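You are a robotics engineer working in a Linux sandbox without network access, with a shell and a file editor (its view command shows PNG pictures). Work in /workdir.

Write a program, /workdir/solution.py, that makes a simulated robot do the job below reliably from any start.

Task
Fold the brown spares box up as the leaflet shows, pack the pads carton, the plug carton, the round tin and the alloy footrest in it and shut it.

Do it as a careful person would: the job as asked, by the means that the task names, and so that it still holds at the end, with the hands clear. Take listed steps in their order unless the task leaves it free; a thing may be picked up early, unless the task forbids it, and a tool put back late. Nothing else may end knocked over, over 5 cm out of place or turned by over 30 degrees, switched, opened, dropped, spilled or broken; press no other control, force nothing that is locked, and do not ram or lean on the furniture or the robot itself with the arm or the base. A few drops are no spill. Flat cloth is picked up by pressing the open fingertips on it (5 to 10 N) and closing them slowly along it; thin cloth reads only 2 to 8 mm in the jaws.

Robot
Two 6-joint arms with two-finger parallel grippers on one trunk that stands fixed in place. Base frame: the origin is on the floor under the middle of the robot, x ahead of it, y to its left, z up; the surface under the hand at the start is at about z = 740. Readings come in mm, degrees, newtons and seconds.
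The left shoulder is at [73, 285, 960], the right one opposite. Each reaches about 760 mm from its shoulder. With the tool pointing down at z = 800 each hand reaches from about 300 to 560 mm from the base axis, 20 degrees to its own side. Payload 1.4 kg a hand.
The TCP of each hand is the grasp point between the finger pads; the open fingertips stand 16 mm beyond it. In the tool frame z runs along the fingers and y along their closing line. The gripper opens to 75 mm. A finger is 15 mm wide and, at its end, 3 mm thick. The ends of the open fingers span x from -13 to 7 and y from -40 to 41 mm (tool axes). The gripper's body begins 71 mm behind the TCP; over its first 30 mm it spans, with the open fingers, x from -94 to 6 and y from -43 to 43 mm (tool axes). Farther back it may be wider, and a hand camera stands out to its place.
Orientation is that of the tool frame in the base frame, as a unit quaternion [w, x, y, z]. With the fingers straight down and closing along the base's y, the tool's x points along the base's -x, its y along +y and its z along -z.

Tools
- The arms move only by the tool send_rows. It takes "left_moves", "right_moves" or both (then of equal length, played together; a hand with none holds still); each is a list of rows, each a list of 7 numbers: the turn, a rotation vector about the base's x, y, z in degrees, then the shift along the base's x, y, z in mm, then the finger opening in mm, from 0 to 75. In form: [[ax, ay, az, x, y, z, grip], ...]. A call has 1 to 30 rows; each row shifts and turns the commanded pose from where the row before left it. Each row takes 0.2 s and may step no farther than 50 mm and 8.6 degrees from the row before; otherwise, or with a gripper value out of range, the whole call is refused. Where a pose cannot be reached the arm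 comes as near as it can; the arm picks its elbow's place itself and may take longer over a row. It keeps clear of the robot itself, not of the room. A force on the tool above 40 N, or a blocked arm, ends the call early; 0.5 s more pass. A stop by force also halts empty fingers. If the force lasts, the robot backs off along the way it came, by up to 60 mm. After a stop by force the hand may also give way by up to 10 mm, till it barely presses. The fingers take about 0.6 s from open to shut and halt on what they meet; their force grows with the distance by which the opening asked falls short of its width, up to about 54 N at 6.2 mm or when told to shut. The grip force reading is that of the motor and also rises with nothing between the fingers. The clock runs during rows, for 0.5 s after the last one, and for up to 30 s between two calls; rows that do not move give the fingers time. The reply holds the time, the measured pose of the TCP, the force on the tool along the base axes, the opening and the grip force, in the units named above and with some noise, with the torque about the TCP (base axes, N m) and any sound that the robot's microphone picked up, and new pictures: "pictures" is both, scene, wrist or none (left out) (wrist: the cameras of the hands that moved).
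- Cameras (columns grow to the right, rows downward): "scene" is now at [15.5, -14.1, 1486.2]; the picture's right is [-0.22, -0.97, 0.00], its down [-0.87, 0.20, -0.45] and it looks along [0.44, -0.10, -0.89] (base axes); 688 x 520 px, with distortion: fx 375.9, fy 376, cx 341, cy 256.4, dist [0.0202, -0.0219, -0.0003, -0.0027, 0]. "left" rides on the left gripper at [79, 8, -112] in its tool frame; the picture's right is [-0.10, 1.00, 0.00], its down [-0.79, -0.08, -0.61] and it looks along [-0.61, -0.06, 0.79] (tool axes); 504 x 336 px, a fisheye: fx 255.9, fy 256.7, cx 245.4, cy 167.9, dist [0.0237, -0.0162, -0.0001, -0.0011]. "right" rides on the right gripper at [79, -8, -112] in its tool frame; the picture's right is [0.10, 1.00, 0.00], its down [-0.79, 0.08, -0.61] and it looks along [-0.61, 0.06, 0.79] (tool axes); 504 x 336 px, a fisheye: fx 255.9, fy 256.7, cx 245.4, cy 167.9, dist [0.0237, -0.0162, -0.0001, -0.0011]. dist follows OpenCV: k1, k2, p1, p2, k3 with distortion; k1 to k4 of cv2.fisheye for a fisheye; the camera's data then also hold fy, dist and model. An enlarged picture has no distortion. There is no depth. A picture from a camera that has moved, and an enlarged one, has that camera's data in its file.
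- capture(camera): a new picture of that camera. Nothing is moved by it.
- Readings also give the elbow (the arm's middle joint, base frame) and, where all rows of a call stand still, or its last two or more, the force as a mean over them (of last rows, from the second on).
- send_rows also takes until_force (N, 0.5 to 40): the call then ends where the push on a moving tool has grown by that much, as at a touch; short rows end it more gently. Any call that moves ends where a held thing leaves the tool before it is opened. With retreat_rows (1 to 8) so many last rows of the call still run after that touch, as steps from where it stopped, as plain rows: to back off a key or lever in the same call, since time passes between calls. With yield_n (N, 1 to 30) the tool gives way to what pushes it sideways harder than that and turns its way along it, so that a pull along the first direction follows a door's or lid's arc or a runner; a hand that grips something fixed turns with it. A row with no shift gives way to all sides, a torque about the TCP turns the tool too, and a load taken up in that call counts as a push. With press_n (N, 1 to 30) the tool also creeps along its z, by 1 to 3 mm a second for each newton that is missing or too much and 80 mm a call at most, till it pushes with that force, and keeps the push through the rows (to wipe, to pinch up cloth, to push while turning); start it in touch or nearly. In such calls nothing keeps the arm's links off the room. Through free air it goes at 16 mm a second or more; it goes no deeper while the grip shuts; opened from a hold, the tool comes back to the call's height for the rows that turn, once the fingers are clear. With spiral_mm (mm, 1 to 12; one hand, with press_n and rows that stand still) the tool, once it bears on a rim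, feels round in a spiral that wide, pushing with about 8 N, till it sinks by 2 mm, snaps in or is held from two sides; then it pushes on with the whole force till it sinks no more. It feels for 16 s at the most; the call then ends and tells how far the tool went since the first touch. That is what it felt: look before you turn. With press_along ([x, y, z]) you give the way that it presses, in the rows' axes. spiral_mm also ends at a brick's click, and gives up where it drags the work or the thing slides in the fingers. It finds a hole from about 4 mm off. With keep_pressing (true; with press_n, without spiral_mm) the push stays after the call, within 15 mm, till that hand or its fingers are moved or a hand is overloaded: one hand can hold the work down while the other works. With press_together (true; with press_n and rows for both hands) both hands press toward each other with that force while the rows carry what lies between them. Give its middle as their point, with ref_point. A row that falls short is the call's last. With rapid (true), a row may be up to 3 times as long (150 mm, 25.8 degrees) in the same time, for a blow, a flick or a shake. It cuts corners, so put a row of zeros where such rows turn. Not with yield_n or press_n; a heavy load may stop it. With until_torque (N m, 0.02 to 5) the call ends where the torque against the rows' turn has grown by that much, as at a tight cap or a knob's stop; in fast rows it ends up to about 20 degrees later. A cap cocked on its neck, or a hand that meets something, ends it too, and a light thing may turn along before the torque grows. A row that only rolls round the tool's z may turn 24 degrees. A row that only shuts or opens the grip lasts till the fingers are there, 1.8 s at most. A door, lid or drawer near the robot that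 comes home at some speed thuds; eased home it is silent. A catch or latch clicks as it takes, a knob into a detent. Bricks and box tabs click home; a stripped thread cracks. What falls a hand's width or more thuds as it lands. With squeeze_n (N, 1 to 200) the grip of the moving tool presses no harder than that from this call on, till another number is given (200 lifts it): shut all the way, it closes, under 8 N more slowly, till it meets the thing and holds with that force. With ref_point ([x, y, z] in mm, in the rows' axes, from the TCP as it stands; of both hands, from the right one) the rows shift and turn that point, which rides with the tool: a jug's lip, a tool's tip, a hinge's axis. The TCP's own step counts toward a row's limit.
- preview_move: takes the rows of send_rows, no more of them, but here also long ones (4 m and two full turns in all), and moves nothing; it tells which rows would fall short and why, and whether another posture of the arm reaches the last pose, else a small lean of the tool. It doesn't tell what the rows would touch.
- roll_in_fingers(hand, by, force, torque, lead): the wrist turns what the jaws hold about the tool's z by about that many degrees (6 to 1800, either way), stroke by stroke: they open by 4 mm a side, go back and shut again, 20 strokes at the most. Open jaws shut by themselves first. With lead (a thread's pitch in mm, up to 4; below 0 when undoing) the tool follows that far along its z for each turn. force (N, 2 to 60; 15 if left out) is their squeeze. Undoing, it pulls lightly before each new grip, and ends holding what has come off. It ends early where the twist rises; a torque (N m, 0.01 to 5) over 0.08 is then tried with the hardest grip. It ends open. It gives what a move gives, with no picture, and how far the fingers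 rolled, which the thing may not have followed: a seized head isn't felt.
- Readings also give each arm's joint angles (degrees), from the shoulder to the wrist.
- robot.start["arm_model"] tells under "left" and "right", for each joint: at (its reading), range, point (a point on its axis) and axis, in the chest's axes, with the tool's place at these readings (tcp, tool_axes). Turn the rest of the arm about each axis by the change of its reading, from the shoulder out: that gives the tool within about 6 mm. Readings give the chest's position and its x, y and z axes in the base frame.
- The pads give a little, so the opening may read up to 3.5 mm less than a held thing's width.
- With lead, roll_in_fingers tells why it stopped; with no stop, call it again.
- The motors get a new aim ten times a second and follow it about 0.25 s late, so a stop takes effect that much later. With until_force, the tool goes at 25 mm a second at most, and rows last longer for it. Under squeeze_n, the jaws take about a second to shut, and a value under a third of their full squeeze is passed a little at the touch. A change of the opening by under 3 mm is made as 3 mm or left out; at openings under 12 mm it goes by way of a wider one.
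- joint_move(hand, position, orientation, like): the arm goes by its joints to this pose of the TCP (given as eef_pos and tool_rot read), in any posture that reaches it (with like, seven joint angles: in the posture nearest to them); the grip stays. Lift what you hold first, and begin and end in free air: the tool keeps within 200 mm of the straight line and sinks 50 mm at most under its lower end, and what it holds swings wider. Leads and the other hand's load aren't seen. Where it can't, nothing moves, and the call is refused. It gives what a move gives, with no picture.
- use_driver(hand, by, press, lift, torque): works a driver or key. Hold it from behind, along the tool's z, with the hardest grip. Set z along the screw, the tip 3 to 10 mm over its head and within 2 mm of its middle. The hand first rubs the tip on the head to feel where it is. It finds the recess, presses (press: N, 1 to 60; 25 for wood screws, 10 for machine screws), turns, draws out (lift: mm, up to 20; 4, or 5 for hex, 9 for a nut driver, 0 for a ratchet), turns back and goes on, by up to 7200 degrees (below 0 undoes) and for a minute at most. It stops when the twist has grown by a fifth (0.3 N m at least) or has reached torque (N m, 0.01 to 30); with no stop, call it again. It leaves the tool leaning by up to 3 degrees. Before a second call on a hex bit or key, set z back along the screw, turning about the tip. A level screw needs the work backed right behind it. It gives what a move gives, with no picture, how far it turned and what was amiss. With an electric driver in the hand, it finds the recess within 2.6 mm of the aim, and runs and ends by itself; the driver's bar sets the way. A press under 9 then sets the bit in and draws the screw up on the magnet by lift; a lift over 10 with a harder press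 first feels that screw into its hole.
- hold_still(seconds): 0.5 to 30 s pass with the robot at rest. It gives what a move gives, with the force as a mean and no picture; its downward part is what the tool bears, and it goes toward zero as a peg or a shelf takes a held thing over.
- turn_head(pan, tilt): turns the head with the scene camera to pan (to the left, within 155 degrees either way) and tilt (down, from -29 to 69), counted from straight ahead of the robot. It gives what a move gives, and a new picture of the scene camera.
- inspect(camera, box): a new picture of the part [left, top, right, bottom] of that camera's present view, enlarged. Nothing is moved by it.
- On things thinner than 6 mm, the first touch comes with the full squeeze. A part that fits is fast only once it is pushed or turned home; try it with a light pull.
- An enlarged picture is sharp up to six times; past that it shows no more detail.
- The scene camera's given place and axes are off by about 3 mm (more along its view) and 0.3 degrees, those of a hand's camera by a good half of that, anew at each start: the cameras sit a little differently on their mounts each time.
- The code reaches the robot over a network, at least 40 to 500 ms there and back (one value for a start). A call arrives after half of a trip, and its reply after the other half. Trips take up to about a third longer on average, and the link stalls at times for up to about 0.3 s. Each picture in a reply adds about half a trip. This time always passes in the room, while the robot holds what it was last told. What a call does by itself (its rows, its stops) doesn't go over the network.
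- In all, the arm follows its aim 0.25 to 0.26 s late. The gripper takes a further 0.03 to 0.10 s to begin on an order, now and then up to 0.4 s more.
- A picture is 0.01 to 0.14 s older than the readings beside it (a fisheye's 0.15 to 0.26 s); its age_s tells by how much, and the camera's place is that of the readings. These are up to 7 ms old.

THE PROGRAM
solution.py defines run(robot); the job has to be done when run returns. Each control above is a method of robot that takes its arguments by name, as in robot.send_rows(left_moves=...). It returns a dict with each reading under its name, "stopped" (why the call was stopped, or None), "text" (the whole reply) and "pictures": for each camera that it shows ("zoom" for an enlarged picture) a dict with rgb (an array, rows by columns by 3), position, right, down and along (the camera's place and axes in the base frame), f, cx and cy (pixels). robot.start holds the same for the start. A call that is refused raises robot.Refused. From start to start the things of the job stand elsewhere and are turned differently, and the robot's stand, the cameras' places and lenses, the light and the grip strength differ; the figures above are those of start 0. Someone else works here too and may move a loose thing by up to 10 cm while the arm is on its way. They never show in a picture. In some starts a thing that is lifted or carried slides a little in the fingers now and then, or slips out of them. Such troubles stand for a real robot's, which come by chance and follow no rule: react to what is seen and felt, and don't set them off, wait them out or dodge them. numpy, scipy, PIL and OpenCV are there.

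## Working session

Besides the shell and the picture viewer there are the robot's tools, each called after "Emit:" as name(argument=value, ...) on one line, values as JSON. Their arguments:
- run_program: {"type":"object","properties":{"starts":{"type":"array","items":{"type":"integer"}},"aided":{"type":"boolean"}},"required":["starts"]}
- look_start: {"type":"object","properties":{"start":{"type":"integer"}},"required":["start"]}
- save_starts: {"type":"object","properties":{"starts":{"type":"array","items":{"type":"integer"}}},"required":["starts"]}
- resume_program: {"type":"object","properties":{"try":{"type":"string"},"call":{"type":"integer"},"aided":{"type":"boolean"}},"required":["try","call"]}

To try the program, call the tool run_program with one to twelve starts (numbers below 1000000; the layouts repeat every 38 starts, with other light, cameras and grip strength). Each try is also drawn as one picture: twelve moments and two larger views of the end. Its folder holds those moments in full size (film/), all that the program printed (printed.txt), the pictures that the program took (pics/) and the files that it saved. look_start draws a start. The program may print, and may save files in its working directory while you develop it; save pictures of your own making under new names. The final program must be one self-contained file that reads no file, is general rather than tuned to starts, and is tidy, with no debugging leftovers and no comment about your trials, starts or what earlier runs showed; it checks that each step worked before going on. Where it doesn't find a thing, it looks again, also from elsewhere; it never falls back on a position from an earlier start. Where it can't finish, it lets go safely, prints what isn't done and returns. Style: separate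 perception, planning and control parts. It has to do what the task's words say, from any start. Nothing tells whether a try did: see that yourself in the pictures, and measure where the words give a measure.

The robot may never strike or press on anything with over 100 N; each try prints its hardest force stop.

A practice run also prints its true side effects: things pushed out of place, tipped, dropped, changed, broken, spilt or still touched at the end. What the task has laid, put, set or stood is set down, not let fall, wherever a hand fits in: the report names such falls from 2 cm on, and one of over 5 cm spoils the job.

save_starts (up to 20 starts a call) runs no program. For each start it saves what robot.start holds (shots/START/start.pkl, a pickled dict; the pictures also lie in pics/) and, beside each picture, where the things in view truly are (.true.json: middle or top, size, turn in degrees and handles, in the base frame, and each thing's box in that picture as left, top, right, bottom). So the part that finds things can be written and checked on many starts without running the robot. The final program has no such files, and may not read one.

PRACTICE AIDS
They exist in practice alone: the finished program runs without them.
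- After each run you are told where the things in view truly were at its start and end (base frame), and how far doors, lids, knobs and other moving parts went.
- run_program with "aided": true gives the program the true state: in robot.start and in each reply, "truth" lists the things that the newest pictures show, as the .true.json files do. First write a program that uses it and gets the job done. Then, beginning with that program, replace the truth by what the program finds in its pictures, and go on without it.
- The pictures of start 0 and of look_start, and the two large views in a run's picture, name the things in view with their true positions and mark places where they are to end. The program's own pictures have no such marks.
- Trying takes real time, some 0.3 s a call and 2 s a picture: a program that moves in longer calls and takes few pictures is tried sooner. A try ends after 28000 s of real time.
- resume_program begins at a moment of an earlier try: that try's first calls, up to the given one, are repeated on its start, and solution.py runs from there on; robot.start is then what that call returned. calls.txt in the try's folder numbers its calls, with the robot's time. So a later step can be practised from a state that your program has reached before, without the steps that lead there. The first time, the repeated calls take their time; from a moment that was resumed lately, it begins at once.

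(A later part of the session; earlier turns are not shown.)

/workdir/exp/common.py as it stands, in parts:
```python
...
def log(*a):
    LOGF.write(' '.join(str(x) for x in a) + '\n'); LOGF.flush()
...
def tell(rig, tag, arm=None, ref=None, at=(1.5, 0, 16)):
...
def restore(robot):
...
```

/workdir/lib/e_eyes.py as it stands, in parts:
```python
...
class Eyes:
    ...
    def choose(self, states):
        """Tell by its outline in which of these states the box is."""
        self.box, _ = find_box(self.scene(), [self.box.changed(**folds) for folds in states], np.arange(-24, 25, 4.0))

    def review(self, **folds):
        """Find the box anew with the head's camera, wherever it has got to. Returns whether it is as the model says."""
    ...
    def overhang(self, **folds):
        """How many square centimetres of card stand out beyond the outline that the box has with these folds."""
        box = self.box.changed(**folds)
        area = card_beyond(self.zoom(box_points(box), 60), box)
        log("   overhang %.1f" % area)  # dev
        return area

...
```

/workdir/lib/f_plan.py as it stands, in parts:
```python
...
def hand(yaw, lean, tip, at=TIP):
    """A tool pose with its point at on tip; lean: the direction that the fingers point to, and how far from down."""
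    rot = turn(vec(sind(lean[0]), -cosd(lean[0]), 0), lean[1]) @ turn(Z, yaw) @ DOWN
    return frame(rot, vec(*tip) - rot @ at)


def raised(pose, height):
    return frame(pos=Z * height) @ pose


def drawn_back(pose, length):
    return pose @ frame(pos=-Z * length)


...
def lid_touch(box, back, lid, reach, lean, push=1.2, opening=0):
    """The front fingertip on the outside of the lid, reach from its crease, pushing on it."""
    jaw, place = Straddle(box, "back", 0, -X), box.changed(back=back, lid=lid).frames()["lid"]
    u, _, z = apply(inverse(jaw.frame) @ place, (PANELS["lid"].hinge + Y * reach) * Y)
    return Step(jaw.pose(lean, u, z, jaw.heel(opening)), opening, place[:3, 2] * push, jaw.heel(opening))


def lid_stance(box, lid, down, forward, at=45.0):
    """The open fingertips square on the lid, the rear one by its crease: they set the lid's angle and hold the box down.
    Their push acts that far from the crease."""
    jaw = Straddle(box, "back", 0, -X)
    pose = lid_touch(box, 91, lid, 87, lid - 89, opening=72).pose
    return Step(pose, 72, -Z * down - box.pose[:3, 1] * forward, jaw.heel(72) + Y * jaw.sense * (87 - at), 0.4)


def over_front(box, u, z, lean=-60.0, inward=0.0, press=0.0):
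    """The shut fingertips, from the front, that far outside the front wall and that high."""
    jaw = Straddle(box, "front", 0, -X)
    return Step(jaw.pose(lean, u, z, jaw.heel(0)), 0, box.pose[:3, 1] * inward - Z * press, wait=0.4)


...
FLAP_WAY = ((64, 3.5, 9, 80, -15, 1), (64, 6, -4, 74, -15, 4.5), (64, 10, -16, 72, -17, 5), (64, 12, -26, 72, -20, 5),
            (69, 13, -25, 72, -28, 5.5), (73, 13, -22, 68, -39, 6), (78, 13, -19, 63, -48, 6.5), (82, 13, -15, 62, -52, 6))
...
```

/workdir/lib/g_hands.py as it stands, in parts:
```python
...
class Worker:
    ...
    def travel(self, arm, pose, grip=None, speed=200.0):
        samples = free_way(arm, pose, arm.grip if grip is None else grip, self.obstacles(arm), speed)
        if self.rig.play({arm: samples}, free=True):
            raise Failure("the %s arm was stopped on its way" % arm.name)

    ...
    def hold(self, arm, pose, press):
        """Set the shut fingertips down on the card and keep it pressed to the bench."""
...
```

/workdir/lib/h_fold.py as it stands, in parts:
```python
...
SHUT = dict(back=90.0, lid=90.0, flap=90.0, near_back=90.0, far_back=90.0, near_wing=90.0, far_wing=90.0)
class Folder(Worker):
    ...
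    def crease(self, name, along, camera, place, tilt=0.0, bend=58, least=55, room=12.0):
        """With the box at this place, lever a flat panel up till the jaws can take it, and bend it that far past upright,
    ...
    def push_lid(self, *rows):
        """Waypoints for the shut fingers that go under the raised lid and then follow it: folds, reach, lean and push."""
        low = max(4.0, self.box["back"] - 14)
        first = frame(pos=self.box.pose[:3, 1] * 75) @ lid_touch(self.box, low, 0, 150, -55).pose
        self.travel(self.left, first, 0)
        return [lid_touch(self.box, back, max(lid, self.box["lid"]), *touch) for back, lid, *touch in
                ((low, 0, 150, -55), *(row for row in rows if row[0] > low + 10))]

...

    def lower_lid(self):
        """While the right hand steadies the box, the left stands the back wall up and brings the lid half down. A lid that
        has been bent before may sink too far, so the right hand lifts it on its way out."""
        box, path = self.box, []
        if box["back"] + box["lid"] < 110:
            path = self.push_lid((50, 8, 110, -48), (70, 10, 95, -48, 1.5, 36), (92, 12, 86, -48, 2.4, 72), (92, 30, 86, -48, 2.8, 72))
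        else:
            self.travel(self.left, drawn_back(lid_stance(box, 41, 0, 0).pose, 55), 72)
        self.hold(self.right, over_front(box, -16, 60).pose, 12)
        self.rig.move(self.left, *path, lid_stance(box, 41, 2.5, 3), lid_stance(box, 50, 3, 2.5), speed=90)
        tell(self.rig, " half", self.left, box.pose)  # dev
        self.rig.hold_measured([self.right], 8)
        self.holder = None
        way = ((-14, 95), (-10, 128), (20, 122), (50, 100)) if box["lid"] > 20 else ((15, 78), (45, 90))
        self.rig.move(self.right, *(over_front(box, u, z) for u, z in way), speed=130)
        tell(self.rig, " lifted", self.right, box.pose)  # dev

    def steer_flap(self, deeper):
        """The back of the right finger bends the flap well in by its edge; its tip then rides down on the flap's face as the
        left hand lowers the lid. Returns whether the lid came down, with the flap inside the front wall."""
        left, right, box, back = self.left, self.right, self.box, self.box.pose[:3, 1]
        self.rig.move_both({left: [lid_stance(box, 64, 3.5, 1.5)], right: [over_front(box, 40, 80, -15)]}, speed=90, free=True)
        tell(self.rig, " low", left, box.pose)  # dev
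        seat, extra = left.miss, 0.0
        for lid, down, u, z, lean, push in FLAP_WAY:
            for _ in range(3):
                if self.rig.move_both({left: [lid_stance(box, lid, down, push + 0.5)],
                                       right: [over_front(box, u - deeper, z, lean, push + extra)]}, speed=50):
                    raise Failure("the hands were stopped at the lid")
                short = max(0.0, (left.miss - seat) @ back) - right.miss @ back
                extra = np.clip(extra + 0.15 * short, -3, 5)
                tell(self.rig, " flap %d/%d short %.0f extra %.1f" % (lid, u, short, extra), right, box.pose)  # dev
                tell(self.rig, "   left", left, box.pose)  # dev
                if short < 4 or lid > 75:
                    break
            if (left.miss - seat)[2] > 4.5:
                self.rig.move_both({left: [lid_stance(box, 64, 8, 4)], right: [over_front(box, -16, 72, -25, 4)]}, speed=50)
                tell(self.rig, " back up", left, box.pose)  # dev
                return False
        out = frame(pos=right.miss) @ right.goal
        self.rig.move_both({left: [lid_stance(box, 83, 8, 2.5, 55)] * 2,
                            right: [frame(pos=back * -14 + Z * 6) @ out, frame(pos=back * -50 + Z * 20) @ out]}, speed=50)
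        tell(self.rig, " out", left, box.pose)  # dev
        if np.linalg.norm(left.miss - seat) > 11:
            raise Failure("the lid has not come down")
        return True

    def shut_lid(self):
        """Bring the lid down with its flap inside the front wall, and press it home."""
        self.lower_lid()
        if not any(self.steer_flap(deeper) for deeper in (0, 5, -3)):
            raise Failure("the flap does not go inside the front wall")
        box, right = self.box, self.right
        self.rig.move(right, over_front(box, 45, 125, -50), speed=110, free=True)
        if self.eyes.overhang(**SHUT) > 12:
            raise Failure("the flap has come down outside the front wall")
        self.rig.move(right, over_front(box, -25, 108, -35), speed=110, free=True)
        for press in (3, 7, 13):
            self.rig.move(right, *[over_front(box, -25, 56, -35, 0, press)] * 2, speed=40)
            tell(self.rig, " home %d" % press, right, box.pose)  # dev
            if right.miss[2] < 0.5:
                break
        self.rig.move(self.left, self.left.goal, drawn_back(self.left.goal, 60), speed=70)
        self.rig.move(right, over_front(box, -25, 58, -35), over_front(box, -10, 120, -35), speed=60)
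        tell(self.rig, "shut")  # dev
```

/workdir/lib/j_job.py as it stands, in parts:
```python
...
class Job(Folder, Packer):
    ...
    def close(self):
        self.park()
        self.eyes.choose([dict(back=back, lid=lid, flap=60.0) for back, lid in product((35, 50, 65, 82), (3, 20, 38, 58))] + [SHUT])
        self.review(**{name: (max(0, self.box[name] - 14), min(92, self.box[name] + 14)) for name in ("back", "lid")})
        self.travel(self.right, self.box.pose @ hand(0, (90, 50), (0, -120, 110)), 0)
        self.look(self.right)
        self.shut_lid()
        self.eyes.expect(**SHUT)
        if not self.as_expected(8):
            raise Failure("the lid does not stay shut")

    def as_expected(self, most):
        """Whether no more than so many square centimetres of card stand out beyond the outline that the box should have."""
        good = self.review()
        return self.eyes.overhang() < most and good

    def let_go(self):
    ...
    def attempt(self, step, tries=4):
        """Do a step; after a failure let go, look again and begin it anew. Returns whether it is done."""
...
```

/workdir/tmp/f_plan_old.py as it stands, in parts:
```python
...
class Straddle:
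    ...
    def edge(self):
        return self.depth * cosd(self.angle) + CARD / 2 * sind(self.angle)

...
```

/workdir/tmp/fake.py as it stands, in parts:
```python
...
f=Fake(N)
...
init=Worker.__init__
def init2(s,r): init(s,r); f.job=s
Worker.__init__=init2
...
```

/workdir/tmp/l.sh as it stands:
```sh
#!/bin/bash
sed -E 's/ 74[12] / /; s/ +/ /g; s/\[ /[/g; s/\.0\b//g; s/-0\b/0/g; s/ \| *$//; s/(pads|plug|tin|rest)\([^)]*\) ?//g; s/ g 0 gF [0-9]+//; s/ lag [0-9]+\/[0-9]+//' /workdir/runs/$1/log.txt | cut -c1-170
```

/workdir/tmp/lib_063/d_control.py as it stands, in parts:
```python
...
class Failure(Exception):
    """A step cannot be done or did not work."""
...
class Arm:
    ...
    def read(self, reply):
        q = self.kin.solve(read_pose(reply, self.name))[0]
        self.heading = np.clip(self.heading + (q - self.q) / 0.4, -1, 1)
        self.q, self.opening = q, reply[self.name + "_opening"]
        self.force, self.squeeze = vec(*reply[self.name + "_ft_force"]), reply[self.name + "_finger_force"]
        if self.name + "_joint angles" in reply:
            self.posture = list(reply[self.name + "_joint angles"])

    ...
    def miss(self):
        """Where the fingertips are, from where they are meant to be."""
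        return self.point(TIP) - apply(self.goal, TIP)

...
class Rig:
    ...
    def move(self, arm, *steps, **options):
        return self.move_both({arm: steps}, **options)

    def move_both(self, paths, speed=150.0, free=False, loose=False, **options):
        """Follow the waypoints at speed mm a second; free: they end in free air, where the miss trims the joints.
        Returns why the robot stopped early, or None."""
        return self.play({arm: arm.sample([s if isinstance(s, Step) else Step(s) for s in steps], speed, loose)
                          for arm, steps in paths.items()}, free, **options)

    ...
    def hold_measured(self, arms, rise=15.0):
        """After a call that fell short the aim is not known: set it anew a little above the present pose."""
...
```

```bash
cd /workdir; cat runs/067_start23/log.txt | sed -E 's/ g [0-9.]+ gF [0-9]+//; s/rot \[[^]]*\] //; s/lag [0-9/]+ //' | cut -c1-150
```

```text
restored 615 1557.7 1558.2
ATTEMPT 1
   look HEAD True #620 n 229 sup 0.81 chi 0 box 382 -79 2.0 (387 -80 2) back 34(0) lid 2(0)
   look r True #622 n 144 sup 0.80 chi 13 box 382 -83 2.0 (387 -80 2) 
[1580.6] hold r tip [ -4 -67 52] off [-4 5 -5] F [-4 -4 14] | (387 -80 741 2 0) pads(383 -46 753 91 0) plug(435 -75 753 91 0) tin(376 -115 753 -61 0) 
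[1586.7] half l tip [ 4 52 86] off [4 3 0] F [-7 5 4] | lid=51 back=91 far_wing=98 
[1589.9] lifted r tip [  2 -136  89] off [ 2 -2 1] F [-5 2 2] | near_wing=96 
[1593.0] low l tip [ 4 46 76] off [4 3 0] F [-6 7 5] | lid=64 
[1594.6] flap 64/30 short 1 extra 0.1 r tip [ -0 -120  86] off [-0 -1 -1] F [ 1 -0 -5] |  
[1594.6]  left l tip [ 4 46 76] off [ 4 3 -0] F [-5 5 5] |  
[1596.2] flap 64/30 short 1 extra 0.2 r tip [  1 -120  80] off [ 1 -1 -1] F [ 0 -0 2] |  
[1596.2]  left l tip [ 4 46 75] off [ 4 3 -1] F [-4 4 7] |  
[1597.9] flap 64/30 short -1 extra 0.1 r tip [ -0 -119  78] off [ 0 1 -1] F [-2 0 3] | lid=70 
[1597.9]  left l tip [ 5 46 73] off [ 5 3 -3] F [-2 3 10] |  
[1599.5] flap 64/30 short -1 extra -0.1 r tip [  0 -118  79] off [ 0 1 -0] F [0 2 3] | lid=83 
[1599.5]  left l tip [ 5 46 70] off [ 5 3 -6] F [-2 4 11] |  
[1601.2] flap 69/30 short 1 extra 0.0 r tip [ -0 -120  77] off [-0 -1 -2] F [-4 1 3] | flap=56 
[1601.2]  left l tip [ 5 44 67] off [ 5 3 -5] F [-4 4 13] |  
[1603.3] flap 73/30 short -0 extra 0.0 r tip [ -0 -119  75] off [-0 0 0] F [-2 0 3] |  
[1603.3]  left l tip [ 5 43 65] off [ 5 3 -4] F [-4 4 13] |  
[1605.4] flap 78/30 short -0 extra -0.0 r tip [  0 -118  70] off [1 0 1] F [-5 0 2] | flap=54 
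[1605.4]  left l tip [ 5 42 62] off [ 5 3 -3] F [-5 5 13] |  
[1607.0] flap 82/30 short 0 extra -0.0 r tip [  0 -119  68] off [ 0 -0 1] F [-6 3 2] |  
[1607.0]  left l tip [ 5 41 60] off [ 5 3 -2] F [-4 5 14] |  
[1609.4] out l tip [ 4 39 60] off [ 4 1 -1] F [-6 8 7] | flap=52 
   overhang 14.9
TROUBLE the flap has come down outside the front wall
   look HEAD False #649 n 22 sup 0.08 chi 13 box 354 -116 -37.8 (387 -80 2) back 35(91) lid 4(84)
   look HEAD False #651 n 105 sup 0.49 chi 13 box 377 -76 -87.8 (387 -80 2) back 16(91) lid 3(84)
ATTEMPT 2
   look HEAD True #654 n 149 sup 0.67 chi 13 box 382 -84 2.1 (387 -80 2) back 80(91) lid 10(84)
   weak look 0.50 n 96
   weak look 0.56 n 77
   look r False #656 n 77 sup 0.56 chi 13 box 382 -84 2.1 (387 -80 2) lid 10(50)
   look HEAD True #659 n 149 sup 0.68 chi 13 box 382 -84 2.1 (387 -80 2) lid 9(50)
   weak look 0.59 n 114
   weak look 0.61 n 110
   look r False #661 n 110 sup 0.61 chi 13 box 382 -84 2.1 (387 -80 2) lid 9(50)
[1661.8] hold r tip [ -4 -68 53] off [-4 4 -4] F [-6 -2 13] | lid=50 near_back=90 far_back=90 back=49 
[1666.7] half l tip [ 2 54 110] off [ 2 5 24] F [-8 13 10] | (390 -104 741 2 0) pads(385 -67 753 92 0) plug(438 -96 753 91 0) tin(379 -136 753 -60 0) 
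[1669.9] lifted r tip [  3 -135  91] off [ 3 -2 3] F [-7 4 3] | (388 -116 741 2 0) pads(383 -79 753 92 0) plug(437 -108 753 91 0) tin(377 -147 753 -61
[1673.0] low l tip [ 6 25 108] off [ 6 -18 32] F [-6 6 9] | (391 -138 741 1 0) pads(387 -101 753 91 0) plug(440 -133 753 90 0) tin(380 -169 753 -61 0)
[1675.0] flap 64/9 short 11 extra 1.7 r tip [  2 -109  78] off [ 2 -10 -1] F [-4 -7 1] | lid=57 back=71 far_wing=100 near_wing=98 
[1675.0]  left l tip [ 6 26 106] off [ 6 -17 30] F [-3 7 11] |  
[1676.5] flap 64/9 short 11 extra 3.3 r tip [  2 -108  79] off [ 2 -9 -1] F [-4 -7 0] |  
[1676.5]  left l tip [ 6 26 106] off [ 6 -17 30] F [-6 8 11] |  
[1678.1] flap 64/9 short 11 extra 5.0 r tip [  2 -107  79] off [ 2 -8 -0] F [-4 -8 1] |  
[1678.1]  left l tip [ 6 26 106] off [ 6 -17 30] F [-4 8 11] |  
[1679.7] flap 64/-4 short 20 extra 5.0 r tip [ 2 -95 75] off [ 2 -10  2] F [ -4 -15 -0] | lid=59 flap=63 far_wing=102 back=66 near_wing=101 far_back=1
[1679.7]  left l tip [ 3 31 108] off [ 3 -12 32] F [-2 14 16] |  
[1681.3] flap 64/-4 short 20 extra 5.0 r tip [ 2 -94 74] off [ 2 -8 1] F [ -6 -15  1] |  
[1681.3]  left l tip [ 3 32 108] off [ 3 -11 32] F [-3 12 16] |  
[1683.0] flap 64/-4 short 19 extra 5.0 r tip [ 2 -93 74] off [ 2 -7 0] F [ -5 -15 -0] | flap=66 
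[1683.0]  left l tip [ 3 32 108] off [ 3 -10 32] F [-1 13 16] |  
[1684.9] flap 64/-16 short 25 extra 5.0 r tip [ 3 -84 70] off [ 3 -10 -1] F [ 2 -15  0] | lid=61 flap=72 back=63 
[1684.9]  left l tip [ 2 35 108] off [ 2 -8 32] F [ 1 12 21] |  
[1686.5] flap 64/-16 short 24 extra 5.0 r tip [ 3 -83 70] off [ 3 -9 -1] F [ 1 -15 -1] | rest(331 -140 753 -85 0) 
[1686.5]  left l tip [ 2 36 107] off [ 2 -7 32] F [-4 16 19] |  
[1688.1] flap 64/-16 short 23 extra 5.0 r tip [ 3 -82 69] off [ 3 -8 -2] F [ -0 -15  1] | flap=73 
[1688.1]  left l tip [ 2 36 108] off [ 2 -7 32] F [-2 14 21] |  
[1689.7] flap 64/-26 short 28 extra 5.0 r tip [ 3 -75 67] off [ 3 -11 -4] F [ 0 -15 -1] | (392 -140 741 2 0) flap=77 back=60 
[1689.7]  left l tip [ 2 37 107] off [ 2 -5 32] F [ 1 15 22] |  
[1691.3] flap 64/-26 short 27 extra 5.0 r tip [ 3 -74 67] off [ 3 -10 -4] F [ 1 -14 -1] | lid=63 
[1691.3]  left l tip [ 2 38 107] off [ 2 -5 31] F [ 2 14 23] |  
[1692.9] flap 64/-26 short 27 extra 5.0 r tip [ 3 -73 67] off [ 3 -10 -4] F [ 1 -16 -1] |  
[1692.9]  left l tip [ 2 38 107] off [ 2 -4 31] F [ 0 15 24] |  
[1694.7] flap 69/-25 short 14 extra 5.0 r tip [ 2 -59 74] off [2 5 3] F [ 1 -9 -0] | tin(381 -172 753 -60 0) lid=64 flap=66 far_wing=107 near_wing=106
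[1694.7]  left l tip [ 2 39 108] off [ 2 -2 36] F [ 1 16 24] |  
[1696.3] flap 69/-25 short 14 extra 5.0 r tip [ 2 -60 73] off [2 4 3] F [ 2 -10  0] |  
[1696.3]  left l tip [ 2 38 108] off [ 2 -3 36] F [ 0 16 24] |  
[1697.8] flap 69/-25 short 15 extra 5.0 r tip [ 2 -60 73] off [2 4 2] F [ 2 -10  0] | far_wing=109 near_wing=108 back=59 
[1697.8]  left l tip [ 2 38 108] off [ 2 -3 36] F [ 2 14 24] |  
[1699.4] back up l tip [ 4 35 106] off [ 4 -8 30] F [ 2 6 14] | flap=62 
[1701.4] low l tip [ 5 34 103] off [ 5 -9 27] F [2 2 8] | back=62 flap=57 far_back=122 near_back=125 
[1703.4] flap 64/9 short 13 extra 1.9 r tip [  2 -104  77] off [ 2 -11 -2] F [-6 -7 -0] | plug(441 -136 753 91 0) flap=62 far_back=126 near_back=128 
[1703.4]  left l tip [ 5 36 99] off [ 5 -7 23] F [ 1 5 10] |  
[1705.0] flap 64/9 short 12 extra 3.8 r tip [  1 -102  77] off [ 1 -9 -2] F [-8 -8 1] | far_wing=111 near_wing=110 far_back=124 near_back=126 
[1705.0]  left l tip [ 5 37 99] off [ 5 -6 23] F [ 2 4 10] |  
[1706.6] flap 64/9 short 12 extra 5.0 r tip [  2 -100  78] off [ 2 -7 -2] F [-6 -8 -0] | pads(386 -104 753 92 0) flap=64 far_back=121 near_back=123 
[1706.6]  left l tip [ 4 38 99] off [ 4 -5 23] F [ 0 5 10] |  
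[1708.2] flap 64/-4 short 19 extra 5.0 r tip [ 2 -73 76] off [2 7 3] F [ -6 -10  1] | (392 -142 741 2 0) lid=87 flap=55 back=37 far_wing=114 near_wing
[1708.2]  left l tip [ 1 56 92] off [ 1 13 16] F [-3 12 11] |  
[1709.8] flap 64/-4 short 13 extra 5.0 r tip [ 1 -61 80] off [ 1 19 7] F [-6 -7 2] | rest(330 -143 753 -85 0) lid=104 flap=28 back=21 far_wing=120 nea
[1709.8]  left l tip [ 1 62 80] off [ 1 19 4] F [ 2 10 7] |  
[1711.4] flap 64/-4 short 12 extra 5.0 r tip [ 1 -60 80] off [ 1 20 7] F [-6 -7 1] |  
[1711.4]  left l tip [ 1 62 79] off [ 1 19 3] F [2 9 7] |  
[1713.0] flap 64/-16 short -5 extra 4.2 r tip [ -3 -34 86] off [-3 34 15] F [ 0 -3 3] | (391 -154 741 4 0) pads(384 -117 753 94 0) plug(441 -151 753 9
[1713.0]  left l tip [-1 59 63] off [ -1 16 -13] F [2 5 6] |  
[1714.6] flap 64/-26 short -5 extra 3.5 r tip [ -2 -27 83] off [-2 31 12] F [ 2 -1 4] | plug(442 -154 753 91 0) flap=-23 near_back=137 far_back=135 
[1714.6]  left l tip [-1 57 61] off [ -1 15 -14] F [2 4 8] |  
[1716.4] flap 69/-25 short -9 extra 2.1 r tip [ -2 -35 79] off [-2 24 9] F [ 1 -1 3] | plug(446 -162 753 86 0) rest(323 -166 753 -72 1) lid=128 flap=-
[1716.4]  left l tip [-1 44 57] off [ -1  3 -15] F [-5 10 10] |  
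TROUBLE forced
   look HEAD False #703 n 85 sup 0.45 chi 13 box 384 -129 4.3 (391 -155 4) back 80(7) lid 9(128) flap 60(-45) near_back 92(150) near_wing 94(121) far_
   look HEAD False #705 n 145 sup 0.55 chi 13 box 383 -124 4.1 (391 -155 4) back 73(7) lid 12(128) flap 60(-45) near_back 92(150) near_wing 94(121) fa
ATTEMPT 3
   look HEAD True #708 n 150 sup 0.62 chi 13 box 386 -158 4.3 (391 -155 4) back 27(7) lid 58(128) flap 60(-45) near_back 92(150) near_wing 94(121) far
   weak look 0.68 n 121
   look r True #710 n 157 sup 0.76 chi 2 box 384 -157 4.4 (391 -155 4) back 34(7) lid 51(77) flap 60(-45)
[1754.2] hold r tip [ -1 -68 51] off [-1 4 -7] F [-5 -1 13] | near_back=97 far_back=96 back=16 near_wing=96 far_wing=98 
[1760.8] half l tip [-4 54 82] off [-4 5 -4] F [-6 8 4] | plug(447 -165 753 84 0) lid=124 near_wing=132 flap=-6 far_wing=106 near_back=151 back=23 far
[1764.8] lifted r tip [  3 -141  98] off [ 3 -3 0] F [-7 4 1] |  
[1767.8] low l tip [-2 43 75] off [-2 0 -1] F [-8 8 3] | near_wing=141 back=30 far_back=172 
[1769.8] flap 64/9 short -2 extra -0.3 r tip [ -0 -96 79] off [-0 3 -1] F [ 6 -2 -1] |  
[1769.8]  left l tip [-2 43 75] off [-2 -0 -1] F [-8 9 4] |  
[1771.4] flap 64/-4 short -14 extra -2.4 r tip [ -1 -70 76] off [-1 15 3] F [ 0 -0 3] | back=31 
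[1771.4]  left l tip [-2 40 74] off [-2 -2 -2] F [-5 8 6] |  
[1773.0] flap 64/-16 short -8 extra -3.0 r tip [ 0 -64 72] off [0 9 1] F [-2 -1 2] | near_wing=142 
[1773.0]  left l tip [-2 41 72] off [-3 -2 -4] F [-5 10 11] |  
[1774.7] flap 64/-26 short -5 extra -3.0 r tip [ -0 -57 73] off [-0 6 2] F [-1 -2 3] |  
[1774.7]  left l tip [-2 41 71] off [-2 -2 -5] F [-6 8 12] |  
[1776.5] flap 69/-25 short -7 extra -3.0 r tip [ -1 -56 74] off [-1 8 3] F [-7 1 1] | (390 -164 741 4 0) pads(384 -126 753 94 0) plug(447 -174 753 84 
[1776.5]  left l tip [-3 31 71] off [ -3 -10 -1] F [-3 8 11] |  
[1778.5] flap 73/-22 short -6 extra -3.0 r tip [ 1 -60 72] off [1 7 5] F [-7 2 2] | top=87 inner=92 near_wing=144 near_back=153 back=34 
[1778.5]  left l tip [-3 29 72] off [ -3 -11  3] F [-6 12 12] |  
[1780.7] back up l tip [-3 30 75] off [ -3 -13 -1] F [ 1 -1 6] | lid=122 
[1782.7] low l tip [-2 35 75] off [-2 -8 -1] F [ 7 -6 2] | lid=124 near_wing=139 back=30 
[1784.7] flap 64/9 short -1 extra -0.2 r tip [ -1 -91 78] off [-1 2 -1] F [ 7 -2 -1] |  
[1784.7]  left l tip [-2 35 75] off [-2 -8 -1] F [ 4 -4 2] |  
[1786.2] flap 64/-4 short -14 extra -2.3 r tip [ -3 -65 75] off [-3 16 2] F [-0 -1 2] | far_wing=105 
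[1786.2]  left l tip [-4 34 75] off [-4 -9 -1] F [ 4 -2 4] |  
[1787.9] flap 64/-16 short -10 extra -3.0 r tip [ -2 -58 74] off [-2 11 3] F [-2 -1 2] |  
[1787.9]  left l tip [-4 35 73] off [-4 -8 -3] F [-1 1 6] |  
[1789.4] flap 64/-26 short -2 extra -3.0 r tip [ -1 -56 74] off [-1 3 3] F [-1 -2 4] | lid=126 flap=-8 back=28 
[1789.4]  left l tip [-4 35 72] off [-4 -8 -4] F [-2 3 8] |  
[1791.3] flap 69/-25 short -7 extra -3.0 r tip [ -3 -52 72] off [-3 7 1] F [-6 1 1] | rest(323 -180 753 -71 1) near_wing=140 back=30 
[1791.3]  left l tip [-4 33 71] off [-4 -8 -1] F [-4 10 13] |  
[1793.4] flap 73/-22 short -8 extra -3.0 r tip [ -0 -53 71] off [-0 9 5] F [-7 3 1] | back=32 
[1793.4]  left l tip [-3 31 73] off [-4 -9 4] F [-4 9 12] |  
[1795.6] back up l tip [-2 32 74] off [ -2 -11 -2] F [ 6 -6 8] | lid=124 
[1797.7] low l tip [-2 33 75] off [ -2 -10 -1] F [ 7 -7 2] | flap=-6 
[1799.5] flap 64/9 short 1 extra 0.1 r tip [ -0 -100  78] off [-0 1 -1] F [ 7 -1 -2] | near_wing=138 back=30 
[1799.5]  left l tip [-2 34 75] off [-2 -8 -1] F [ 7 -8 2] |  
[1801.1] flap 64/-4 short -13 extra -1.8 r tip [ -1 -72 75] off [-1 17 2] F [ 1 -1 3] |  
[1801.1]  left l tip [-4 34 74] off [-4 -9 -2] F [ 1 -0 3] |  
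[1802.8] flap 64/-16 short -8 extra -3.0 r tip [ -2 -65 72] off [-1 11 1] F [-3 -0 2] | lid=126 
[1802.8]  left l tip [-4 34 73] off [-4 -9 -3] F [ 5 -4 7] |  
[1804.4] flap 64/-26 short -6 extra -3.0 r tip [ -0 -58 73] off [-0 8 2] F [-0 -0 3] | near_back=154 
[1804.4]  left l tip [-4 35 72] off [-4 -8 -4] F [ 4 -4 9] |  
[1806.2] flap 69/-25 short -8 extra -3.0 r tip [ -1 -57 73] off [-1 10 3] F [-6 2 1] | rest(323 -183 753 -72 1) 
[1806.2]  left l tip [-4 33 71] off [-4 -9 -1] F [-7 10 12] |  
[1808.2] flap 73/-22 short -7 extra -3.0 r tip [ -1 -61 69] off [-1 9 3] F [-5 2 2] | near_wing=140 back=32 
[1808.2]  left l tip [-4 31 72] off [-4 -9 3] F [-7 11 12] |  
[1810.4] back up l tip [-3 32 74] off [ -3 -11 -2] F [ 6 -5 6] | lid=124 
TROUBLE the flap does not go inside the front wall
   look HEAD True #749 n 151 sup 0.73 chi 2 box 386 -168 4.0 (390 -164 4) lid 54(124) flap 60(-6) near_back 92(155) far_back 92(172)
ATTEMPT 4
   look HEAD False #752 n 136 sup 0.56 chi 2 box 385 -166 4.0 (390 -164 4) back 57(33) lid 39(124) flap 60(-6) near_back 92(155) far_back 92(172)
   weak look 0.61 n 107
   weak look 0.60 n 80
   look r False #754 n 80 sup 0.60 chi 2 box 385 -166 4.0 (390 -164 4) back 57(33) lid 39(124) flap 60(-6)
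   look HEAD False #757 n 136 sup 0.57 chi 2 box 386 -166 4.0 (390 -164 4) back 56(33) lid 40(124) flap 60(-6)
   look HEAD False #759 n 151 sup 0.59 chi 2 box 386 -167 4.0 (390 -164 4) back 55(33) lid 43(124) flap 60(-6)
TROUBLE the box is not seen clearly
[1855.0] end | near=89 near_wing=96 
```

```bash
cd /workdir && python3 - <<'E'
p='lib/h_fold.py'; s=open(p).read()
a=s.index('    def lower_lid(self):'); 
new='''    def lower_lid(self):
        """While the right hand steadies the box, the left stands the back wall up and brings the lid half down. A lid that
        has been bent before would fold too soon, so it is pushed close to its crease."""
        box, path = self.box, []
        if box["lid"] < 20:
            path = self.push_lid((50, 8, 110, -48), (70, 10, 95, -48, 1.5, 36), (92, 12, 86, -48, 2.4, 72), (92, 30, 86, -48, 2.8, 72))
        elif box["back"] < 75:
            path = [lid_touch(box, back, 40, 14, -48, push) for back, push in ((20, 0), (45, 1), (60, 3), (75, 4), (92, 4))]
            self.travel(self.left, raised(path[0].pose, 30), 0)
        else:
            self.travel(self.left, drawn_back(lid_stance(box, 41, 0, 0).pose, 55), 72)
        self.hold(self.right, over_front(box, -16, 60).pose, 12)
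        self.rig.move(self.left, *path, lid_stance(box, 41, 2.5, 3), lid_stance(box, 50, 3, 2.5), speed=90)
        tell(self.rig, " half", self.left, box.pose)  # dev
        self.rig.hold_measured([self.right], 8)
        self.holder = None
        self.rig.move(self.right, over_front(box, 15, 78), over_front(box, 45, 90), speed=130)
        if self.left.miss[2] > 14:
            raise Failure("the lid's wings do not go inside")

    def reopen_lid(self):
        """The left hand keeps the back wall up while the right fingers lift the lid again by its flap's edge."""
        box = self.box
        self.rig.move_both({self.left: [lid_stance(box, 52, 3, 3)], self.right: [over_front(box, 50, 85)]}, speed=80)
        self.rig.move(self.right, *(over_front(box, u, z) for u, z in ((45, 45), (9, 48), (7, 68), (-8, 92), (-10, 116), (50, 105))),
                      speed=90)
        tell(self.rig, " reopened", self.right, box.pose)  # dev

'''
b=s.index('    def steer_flap(self')
s=s[:a]+new+s[b:]
s=s.replace('''        if np.linalg.norm(left.miss - seat) > 11:
            raise Failure("the lid has not come down")
        return True
''','''        self.rig.move(right, over_front(box, 45, 125, -50), speed=110, free=True)
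        return np.linalg.norm(left.miss - seat) < 11 and self.eyes.overhang(**SHUT) < 9
''')
s=s.replace('''        if not any(self.steer_flap(deeper) for deeper in (0, 5, -3)):
            raise Failure("the flap does not go inside the front wall")
        box, right = self.box, self.right
        self.rig.move(right, over_front(box, 45, 125, -50), speed=110, free=True)
        if self.eyes.overhang(**SHUT) > 12:
            raise Failure("the flap has come down outside the front wall")
''','''        for n, deeper in enumerate((0, 5, -3, 2, 8)):
            if n or self.box["lid"] > 20:
                self.reopen_lid()
            if self.steer_flap(deeper):
                break
        else:
            raise Failure("the flap does not go inside the front wall")
        box, right = self.box, self.right
''')
open(p,'w').write(s)
p='lib/j_job.py'; s=open(p).read()
a=s.index('        self.eyes.choose('); b=s.index('        self.travel(self.right, self.box.pose @ hand(0, (90, 50)')
s=s[:a]+'''        if "lid" in self.done:
            self.eyes.choose([dict(back=back, lid=lid, flap=60.0) for back, lid in ((35, 3), (48, 38), (48, 52), (86, 75))] + [SHUT])
        self.review(**{name: (max(0, self.box[name] - 10), min(92, self.box[name] + 10)) for name in ("back", "lid")})
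        self.done.add("lid")
'''+s[b:]
open(p,'w').write(s)
E
cat > exp/lid.py <<'E'
def run(robot):
    job = restore(robot)
    count, way, steer = [0], FLAP_WAY, job.steer_flap
    def steering(deeper):
        count[0] += 1; log('STEER', count[0])
        globals()['FLAP_WAY'] = [(l, d, 30, z + 8, lean, 0) for l, d, u, z, lean, p in way[2::2]] + [(82, 13, 30, 70, -52, 0)] if count[0] == 1 else way
        if count[0] > 3: raise Failure('enough')
        return steer(deeper)
    job.steer_flap = steering
    job.attempt(job.close, 1)
    job.attempt(job.let_go); tell(job.rig, 'end')
E
sed -n '/def steer_flap/,$p' lib/h_fold.py; tmp/build.sh exp/lid.py runs/056_start23/ck_16_615.pkl
```

```text
    def steer_flap(self, deeper):
        """The back of the right finger bends the flap well in by its edge; its tip then rides down on the flap's face as the
        left hand lowers the lid. Returns whether the lid came down, with the flap inside the front wall."""
        left, right, box, back = self.left, self.right, self.box, self.box.pose[:3, 1]
        self.rig.move_both({left: [lid_stance(box, 64, 3.5, 1.5)], right: [over_front(box, 40, 80, -15)]}, speed=90, free=True)
        tell(self.rig, " low", left, box.pose)  # dev
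        seat, extra = left.miss, 0.0
        for lid, down, u, z, lean, push in FLAP_WAY:
            for _ in range(3):
                if self.rig.move_both({left: [lid_stance(box, lid, down, push + 0.5)],
                                       right: [over_front(box, u - deeper, z, lean, push + extra)]}, speed=50):
                    raise Failure("the hands were stopped at the lid")
                short = max(0.0, (left.miss - seat) @ back) - right.miss @ back
                extra = np.clip(extra + 0.15 * short, -3, 5)
                tell(self.rig, " flap %d/%d short %.0f extra %.1f" % (lid, u, short, extra), right, box.pose)  # dev
                tell(self.rig, "   left", left, box.pose)  # dev
                if short < 4 or lid > 75:
                    break
            if (left.miss - seat)[2] > 4.5:
                self.rig.move_both({left: [lid_stance(box, 64, 8, 4)], right: [over_front(box, -16, 72, -25, 4)]}, speed=50)
                tell(self.rig, " back up", left, box.pose)  # dev
                return False
        out = frame(pos=right.miss) @ right.goal
        self.rig.move_both({left: [lid_stance(box, 83, 8, 2.5, 55)] * 2,
                            right: [frame(pos=back * -14 + Z * 6) @ out, frame(pos=back * -50 + Z * 20) @ out]}, speed=50)
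        tell(self.rig, " out", left, box.pose)  # dev
        self.rig.move(right, over_front(box, 45, 125, -50), speed=110, free=True)
        return np.linalg.norm(left.miss - seat) < 11 and self.eyes.overhang(**SHUT) < 9

    def shut_lid(self):
        """Bring the lid down with its flap inside the front wall, and press it home."""
        self.lower_lid()
        for n, deeper in enumerate((0, 5, -3, 2, 8)):
            if n or self.box["lid"] > 20:
                self.reopen_lid()
            if self.steer_flap(deeper):
                break
        else:
            raise Failure("the flap does not go inside the front wall")
        box, right = self.box, self.right
        self.rig.move(right, over_front(box, -25, 108, -35), speed=110, free=True)
        for press in (3, 7, 13):
            self.rig.move(right, *[over_front(box, -25, 56, -35, 0, press)] * 2, speed=40)
            tell(self.rig, " home %d" % press, right, box.pose)  # dev
            if right.miss[2] < 0.5:
                break
        self.rig.move(self.left, self.left.goal, drawn_back(self.left.goal, 60), speed=70)
        self.rig.move(right, over_front(box, -25, 58, -35), over_front(box, -10, 120, -35), speed=60)
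        tell(self.rig, "shut")  # dev
```

Emit:
resume_program(try="056_start23", call=615, aided=true)

```text
start 23: the program ran to its end; ended at 1661 s after 48 calls; force stops 0; side effects: none; picture: runs/068_start23/film.png
truly, at the start (base frame, mm): brown spares box middle [452.0, 61.0, 741.0], turned -5.0 degrees; pads carton middle [259.0, -254.0, 750.0], turned 86.0 degrees; brown spares box inside top [452.0, 62.0, 743.0], turned -5.0 degrees; plug carton middle [587.0, -304.0, 750.0], turned -89.0 degrees; round tin middle [416.0, -264.0, 750.0], turned -146.0 degrees; alloy footrest middle [343.0, -297.0, 750.0], turned -91.0 degrees; brown spares box left front ear middle [325.0, -42.0, 741.0], turned to -0.0 degrees (shut 90.0, open 0.0); brown spares box left side middle [334.0, 70.0, 741.0], turned to 0.0 degrees (shut 90.0, open 0.0); brown spares box front wall middle [443.0, -52.0, 741.0], turned to -0.0 degrees (shut 90.0, open 0.0); brown spares box wall top middle [440.0, -82.0, 741.0], turned to -0.0 degrees (shut 90.0, open 0.0); brown spares box left back ear middle [344.0, 182.0, 741.0], turned to 0.0 degrees (shut 90.0, open 0.0); brown spares box inner wall middle [438.0, -111.0, 741.0], turned to -0.0 degrees (shut 90.0, open 0.0); brown spares box back wall middle [461.0, 173.0, 741.0], turned to -0.0 degrees (shut 90.0, open 0.0); brown spares box right front ear middle [560.0, -61.0, 741.0], turned to -0.0 degrees (shut 90.0, open 0.0); brown spares box right side middle [570.0, 51.0, 741.0], turned to 0.0 degrees (shut 90.0, open 0.0); brown spares box left lid wing middle [363.0, 293.0, 741.0], turned to 0.0 degrees (shut 90.0, open 0.0)
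truly, at the end (base frame, mm): brown spares box middle [384.0, -86.0, 741.0], turned 2.0 degrees; pads carton middle [379.0, -52.0, 753.0], turned 91.0 degrees; brown spares box inside top [384.0, -84.0, 743.0], turned 2.0 degrees; plug carton middle [432.0, -81.0, 753.0], turned 91.0 degrees; round tin middle [373.0, -121.0, 753.0], turned -61.0 degrees; alloy footrest middle [327.0, -81.0, 753.0], turned -90.0 degrees; brown spares box wall top middle [387.0, -169.0, 795.0], turned to 88.2 degrees (shut 90.0, open 0.0); brown spares box front wall middle [387.0, -172.0, 768.0], turned to 89.5 degrees (shut 90.0, open 0.0); brown spares box inner wall middle [386.0, -165.0, 769.0], turned to 91.0 degrees (shut 90.0, open 0.0); brown spares box lid flap middle [386.0, -161.0, 769.0], turned to 86.5 degrees (shut 90.0, open 0.0)
truly, parts that move: brown spares box left front ear turns from 90 (shut) to 0 (open) degrees: -0 at the start, -0 to 89.6 on the way, 89.6 at the end; brown spares box left side turns from 90 (shut) to 0 (open) degrees: 0 at the start, 0 to 89.6 on the way, 89.6 at the end; brown spares box front wall turns from 90 (shut) to 0 (open) degrees: -0 at the start, -0 to 90.5 on the way, 89.5 at the end; brown spares box wall top turns from 90 (shut) to 0 (open) degrees: -0 at the start, -0 to 88.5 on the way, 88.2 at the end; brown spares box left back ear turns from 90 (shut) to 0 (open) degrees: 0 at the start, 0 to 93.1 on the way, 90.4 at the end; brown spares box inner wall turns from 90 (shut) to 0 (open) degrees: -0 at the start, -0 to 91 on the way, 91 at the end; brown spares box back wall turns from 90 (shut) to 0 (open) degrees: -0 at the start, -0 to 90.6 on the way, 87.8 at the end; brown spares box right front ear turns from 90 (shut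) to 0 (open) degrees: -0 at the start, -0 to -0 on the way, -0 at the end
```

```bash
cd /workdir; cat runs/068_start23/log.txt | sed -E 's/ g [0-9.]+ gF [0-9]+//; s/rot \[[^]]*\] //; s/lag [0-9/]+ //' | cut -c1-150
```

```text
restored 615 1557.7 1558.2
   look HEAD True #619 n 231 sup 0.82 chi 0 box 382 -79 2.0 (387 -80 2) back 35(0) lid 2(0)
   look r True #621 n 140 sup 0.81 chi 8 box 380 -83 2.1 (387 -80 2) 
[1578.5] hold r tip [ -4 -67 52] off [-4 5 -5] F [-5 -3 14] | (387 -80 741 2 0) pads(383 -46 753 91 0) plug(435 -75 753 91 0) tin(376 -115 753 -61 0) 
[1584.3] half l tip [ 3 53 86] off [ 3 4 -0] F [-6 6 4] | lid=51 back=91 far_wing=98 
STEER 1
[1590.7] low l tip [ 4 46 76] off [ 4 3 -0] F [-3 5 4] | lid=65 
[1592.3] flap 64/30 short 0 extra 0.0 r tip [  1 -120  80] off [ 1 -0 1] F [-2 -0 -0] | lid=72 
[1592.3]  left l tip [ 5 47 73] off [ 5 4 -3] F [-3 4 11] |  
[1594.5] flap 69/30 short 0 extra 0.1 r tip [  0 -120  78] off [ 0 -0 -0] F [0 1 3] | lid=84 flap=56 
[1594.5]  left l tip [ 5 45 67] off [ 5 4 -5] F [-1 2 14] |  
[1597.2] flap 78/30 short 1 extra 0.2 r tip [  2 -119  71] off [ 2 -1 2] F [-6 3 3] |  
[1597.2]  left l tip [ 5 42 62] off [ 5 3 -3] F [-2 3 14] |  
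[1598.8] flap 82/30 short 0 extra 0.2 r tip [  1 -119  69] off [ 1 -0 1] F [-6 3 2] |  
[1598.8]  left l tip [ 5 41 60] off [ 5 3 -2] F [-5 5 13] |  
[1601.2] out l tip [ 4 40 60] off [ 4 2 -0] F [1 3 9] | flap=52 
   overhang 13.6
[1610.8] reopened r tip [  1 -141 104] off [ 1 -3 2] F [-6 3 1] | (385 -84 741 2 0) pads(381 -51 753 91 0) plug(433 -80 753 91 0) tin(374 -119 753 -61
STEER 2
[1613.8] low l tip [ 2 42 76] off [ 2 -1 0] F [-6 4 5] | lid=66 
[1615.8] flap 64/9 short 6 extra 1.0 r tip [ 1 -99 78] off [ 1 -6 -1] F [-8 -5 1] | flap=64 
[1615.8]  left l tip [ 2 42 76] off [ 2 -1 0] F [-3 5 5] |  
[1617.4] flap 64/9 short 6 extra 1.9 r tip [ 1 -99 78] off [ 1 -5 -2] F [-6 -5 -0] |  
[1617.4]  left l tip [ 2 42 76] off [ 2 -1 0] F [-4 4 5] |  
[1619.0] flap 64/9 short 6 extra 2.8 r tip [ 1 -98 78] off [ 1 -5 -2] F [-7 -6 -1] |  
[1619.0]  left l tip [ 2 42 76] off [ 2 -1 0] F [-2 2 6] |  
[1620.7] flap 64/-4 short -3 extra 2.4 r tip [ 0 -75 70] off [ 0 6 -3] F [-6 -6 -2] | flap=102 lid=64 
[1620.7]  left l tip [ 1 41 77] off [ 1 -2 1] F [2 4 6] |  
[1622.3] flap 64/-16 short -2 extra 2.2 r tip [ 0 -64 72] off [0 5 1] F [ 0 -5 2] | flap=116 
[1622.3]  left l tip [ 1 42 75] off [ 1 -1 -1] F [-5 9 12] |  
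[1623.9] flap 64/-26 short 7 extra 3.2 r tip [ -0 -59 68] off [-0 -1 -3] F [-1 -7 1] | lid=71 back=85 
[1623.9]  left l tip [ 1 45 74] off [ 1 2 -2] F [-3 8 14] |  
[1625.5] flap 64/-26 short 7 extra 4.2 r tip [ -0 -59 68] off [-0 -0 -3] F [-1 -7 0] | far_back=91 near_back=91 
[1625.5]  left l tip [ 1 45 74] off [ 1 3 -2] F [-2 8 13] |  
[1627.2] flap 64/-26 short 7 extra 5.0 r tip [ -1 -58 68] off [-1 0 -3] F [ 3 -7 0] | far_back=89 
[1627.2]  left l tip [ 1 45 74] off [ 1 3 -2] F [-1 9 13] |  
[1629.0] flap 69/-25 short 3 extra 5.0 r tip [ -2 -55 63] off [-2 4 -7] F [ 1 -4 -3] | flap=122 lid=72 
[1629.0]  left l tip [ 1 43 71] off [ 1 2 -1] F [-6 12 13] |  
[1631.4] flap 73/-22 short -4 extra 4.3 r tip [ -3 -54 58] off [-3 8 -8] F [ 2 -3 -2] | flap=129 back=90 
[1631.4]  left l tip [ 1 38 69] off [ 1 -2 -0] F [-1 8 13] |  
[1633.4] flap 78/-19 short -7 extra 3.4 r tip [ -6 -55 54] off [-6 9 -7] F [-2 -3 -1] | flap=134 lid=78 
[1633.4]  left l tip [ 1 36 65] off [ 1 -3 0] F [-5 10 13] |  
[1635.1] flap 82/-15 short -6 extra 2.5 r tip [ -8 -60 53] off [-8 8 -7] F [-6 -0 -2] | flap=137 lid=82 
[1635.1]  left l tip [ 1 34 62] off [ 1 -4 -0] F [-4 10 13] |  
[1637.8] out l tip [ 2 36 61] off [ 2 -2 -0] F [-5 7 10] | (384 -86 741 2 0) lid=85 flap=93 
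   overhang 0.0
[1645.2] home 3 r tip [ -3 -65 49] off [-3 -1 -5] F [3 1 5] | flap=87 lid=93 
[1650.8] shut | back=88 
   look HEAD True #662 n 129 sup 0.66 chi 8 box 379 -90 1.9 (384 -86 2) 
   overhang 0.0
[1658.4] end |  
```

```bash
cd /workdir && python3 - <<'E'
p='lib/j_job.py'; s=open(p).read()
s=s.replace('''        good = self.review()
        return self.eyes.overhang() < most and good
''','''        self.review()
        return self.eyes.overhang() < most and self.eyes.fit.support > 0.45
''')
open(p,'w').write(s)
E
grep -h -B1 "overhang" runs/063_*/log.txt | grep -v "^--" | sed -E 's/box .*//' | paste - - | awk '{print $3,$8,$NF}' | tr '\n' ';'; echo
tmp/build.sh exp/full.py; (python3 tmp/fake.py 11 2>&1 | tail -5) & (python3 tmp/fake.py 28 2>&1 | tail -5); wait; cp -r lib tmp/lib_069
```

```text
True 0.96 0.0;True 0.83 0.0;True 0.94 0.0;True 0.81 0.0;True 0.94 0.0;True 0.73 83.4;True 0.69 101.0;True 0.94 0.0;True 0.71 111.1;True 0.72 111.2;False 0.12 106.3;False 0.09 109.4;True 0.96 0.0;True 0.95 0.0;True 0.66 120.9;True 0.68 120.0;True 0.96 0.0;True 0.78 102.2;True 0.74 88.8;True 0.93 0.0;False 0.51 81.8;True 0.69 89.3;True 0.68 86.5;True 0.96 0.0;True 0.77 118.3;True 0.72 89.1;True 0.95 0.0;False 0.54 64.7;True 0.69 148.2;True 0.73 90.3;True 0.92 0.0;True 0.71 87.1;True 0.79 138.2;True 0.66 90.7;
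  File "solution.py", line 2493, in dev_run
  File "solution.py", line 2371, in attempt
  File "solution.py", line 2317, in fold_front
  File "solution.py", line 2347, in as_expected
AttributeError: 'NoneType' object has no attribute 'support'
  File "solution.py", line 2493, in dev_run
  File "solution.py", line 2371, in attempt
  File "solution.py", line 2317, in fold_front
  File "solution.py", line 2347, in as_expected
AttributeError: 'NoneType' object has no attribute 'support'
```

```bash
cd /workdir && python3 - <<'E'
s=open('tmp/fake.py').read()
s=s.replace("def init2(s,r): init(s,r); f.job=s","def init2(s,r): init(s,r); f.job=s; s.eyes.fit=type('F',(),dict(support=1.,count=99))")
open('tmp/fake.py','w').write(s)
E
(python3 tmp/fake.py 11 2>&1 | tail -8) & (python3 tmp/fake.py 28 2>&1 | tail -8); wait
```

```text
Traceback (most recent call last):
  File "/workdir/tmp/fake.py", line 87, in <module>
    t0=time.time(); run(f); print(N,'dry run ended: t',round(f.t),'calls',f.calls,'pics',f.pics,'cpu',round(time.time()-t0),'stage',getattr(f.job,'stage',0), 'leaflet',f.job.leaflet and f.job.leaflet[0][:2,:2].round().tolist())
                    ~~~^^^
  File "solution.py", line 2498, in run
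  File "solution.py", line 2494, in dev_run
  File "solution.py", line 2460, in checkpoint
_pickle.PicklingError: Can't pickle <class '__main__.F'>: attribute lookup F on __main__ failed
Traceback (most recent call last):
  File "/workdir/tmp/fake.py", line 87, in <module>
    t0=time.time(); run(f); print(N,'dry run ended: t',round(f.t),'calls',f.calls,'pics',f.pics,'cpu',round(time.time()-t0),'stage',getattr(f.job,'stage',0), 'leaflet',f.job.leaflet and f.job.leaflet[0][:2,:2].round().tolist())
                    ~~~^^^
  File "solution.py", line 2498, in run
  File "solution.py", line 2494, in dev_run
  File "solution.py", line 2460, in checkpoint
_pickle.PicklingError: Can't pickle <class '__main__.F'>: attribute lookup F on __main__ failed
```

```bash
cd /workdir && sed -i "s/type('F',(),dict(support=1.,count=99))/__import__('types').SimpleNamespace(support=1.,count=99)/" tmp/fake.py
(python3 tmp/fake.py 11 2>&1 | tail -8) & (python3 tmp/fake.py 28 2>&1 | tail -8); wait
```

```text
28 dry run ended: t 1056 calls 415 pics 81 cpu 27 stage 17 leaflet [[521.0, -50.0], [543.0, 370.0]]
11 dry run ended: t 1042 calls 409 pics 80 cpu 32 stage 17 leaflet [[760.0, 55.0], [904.0, 449.0]]
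```

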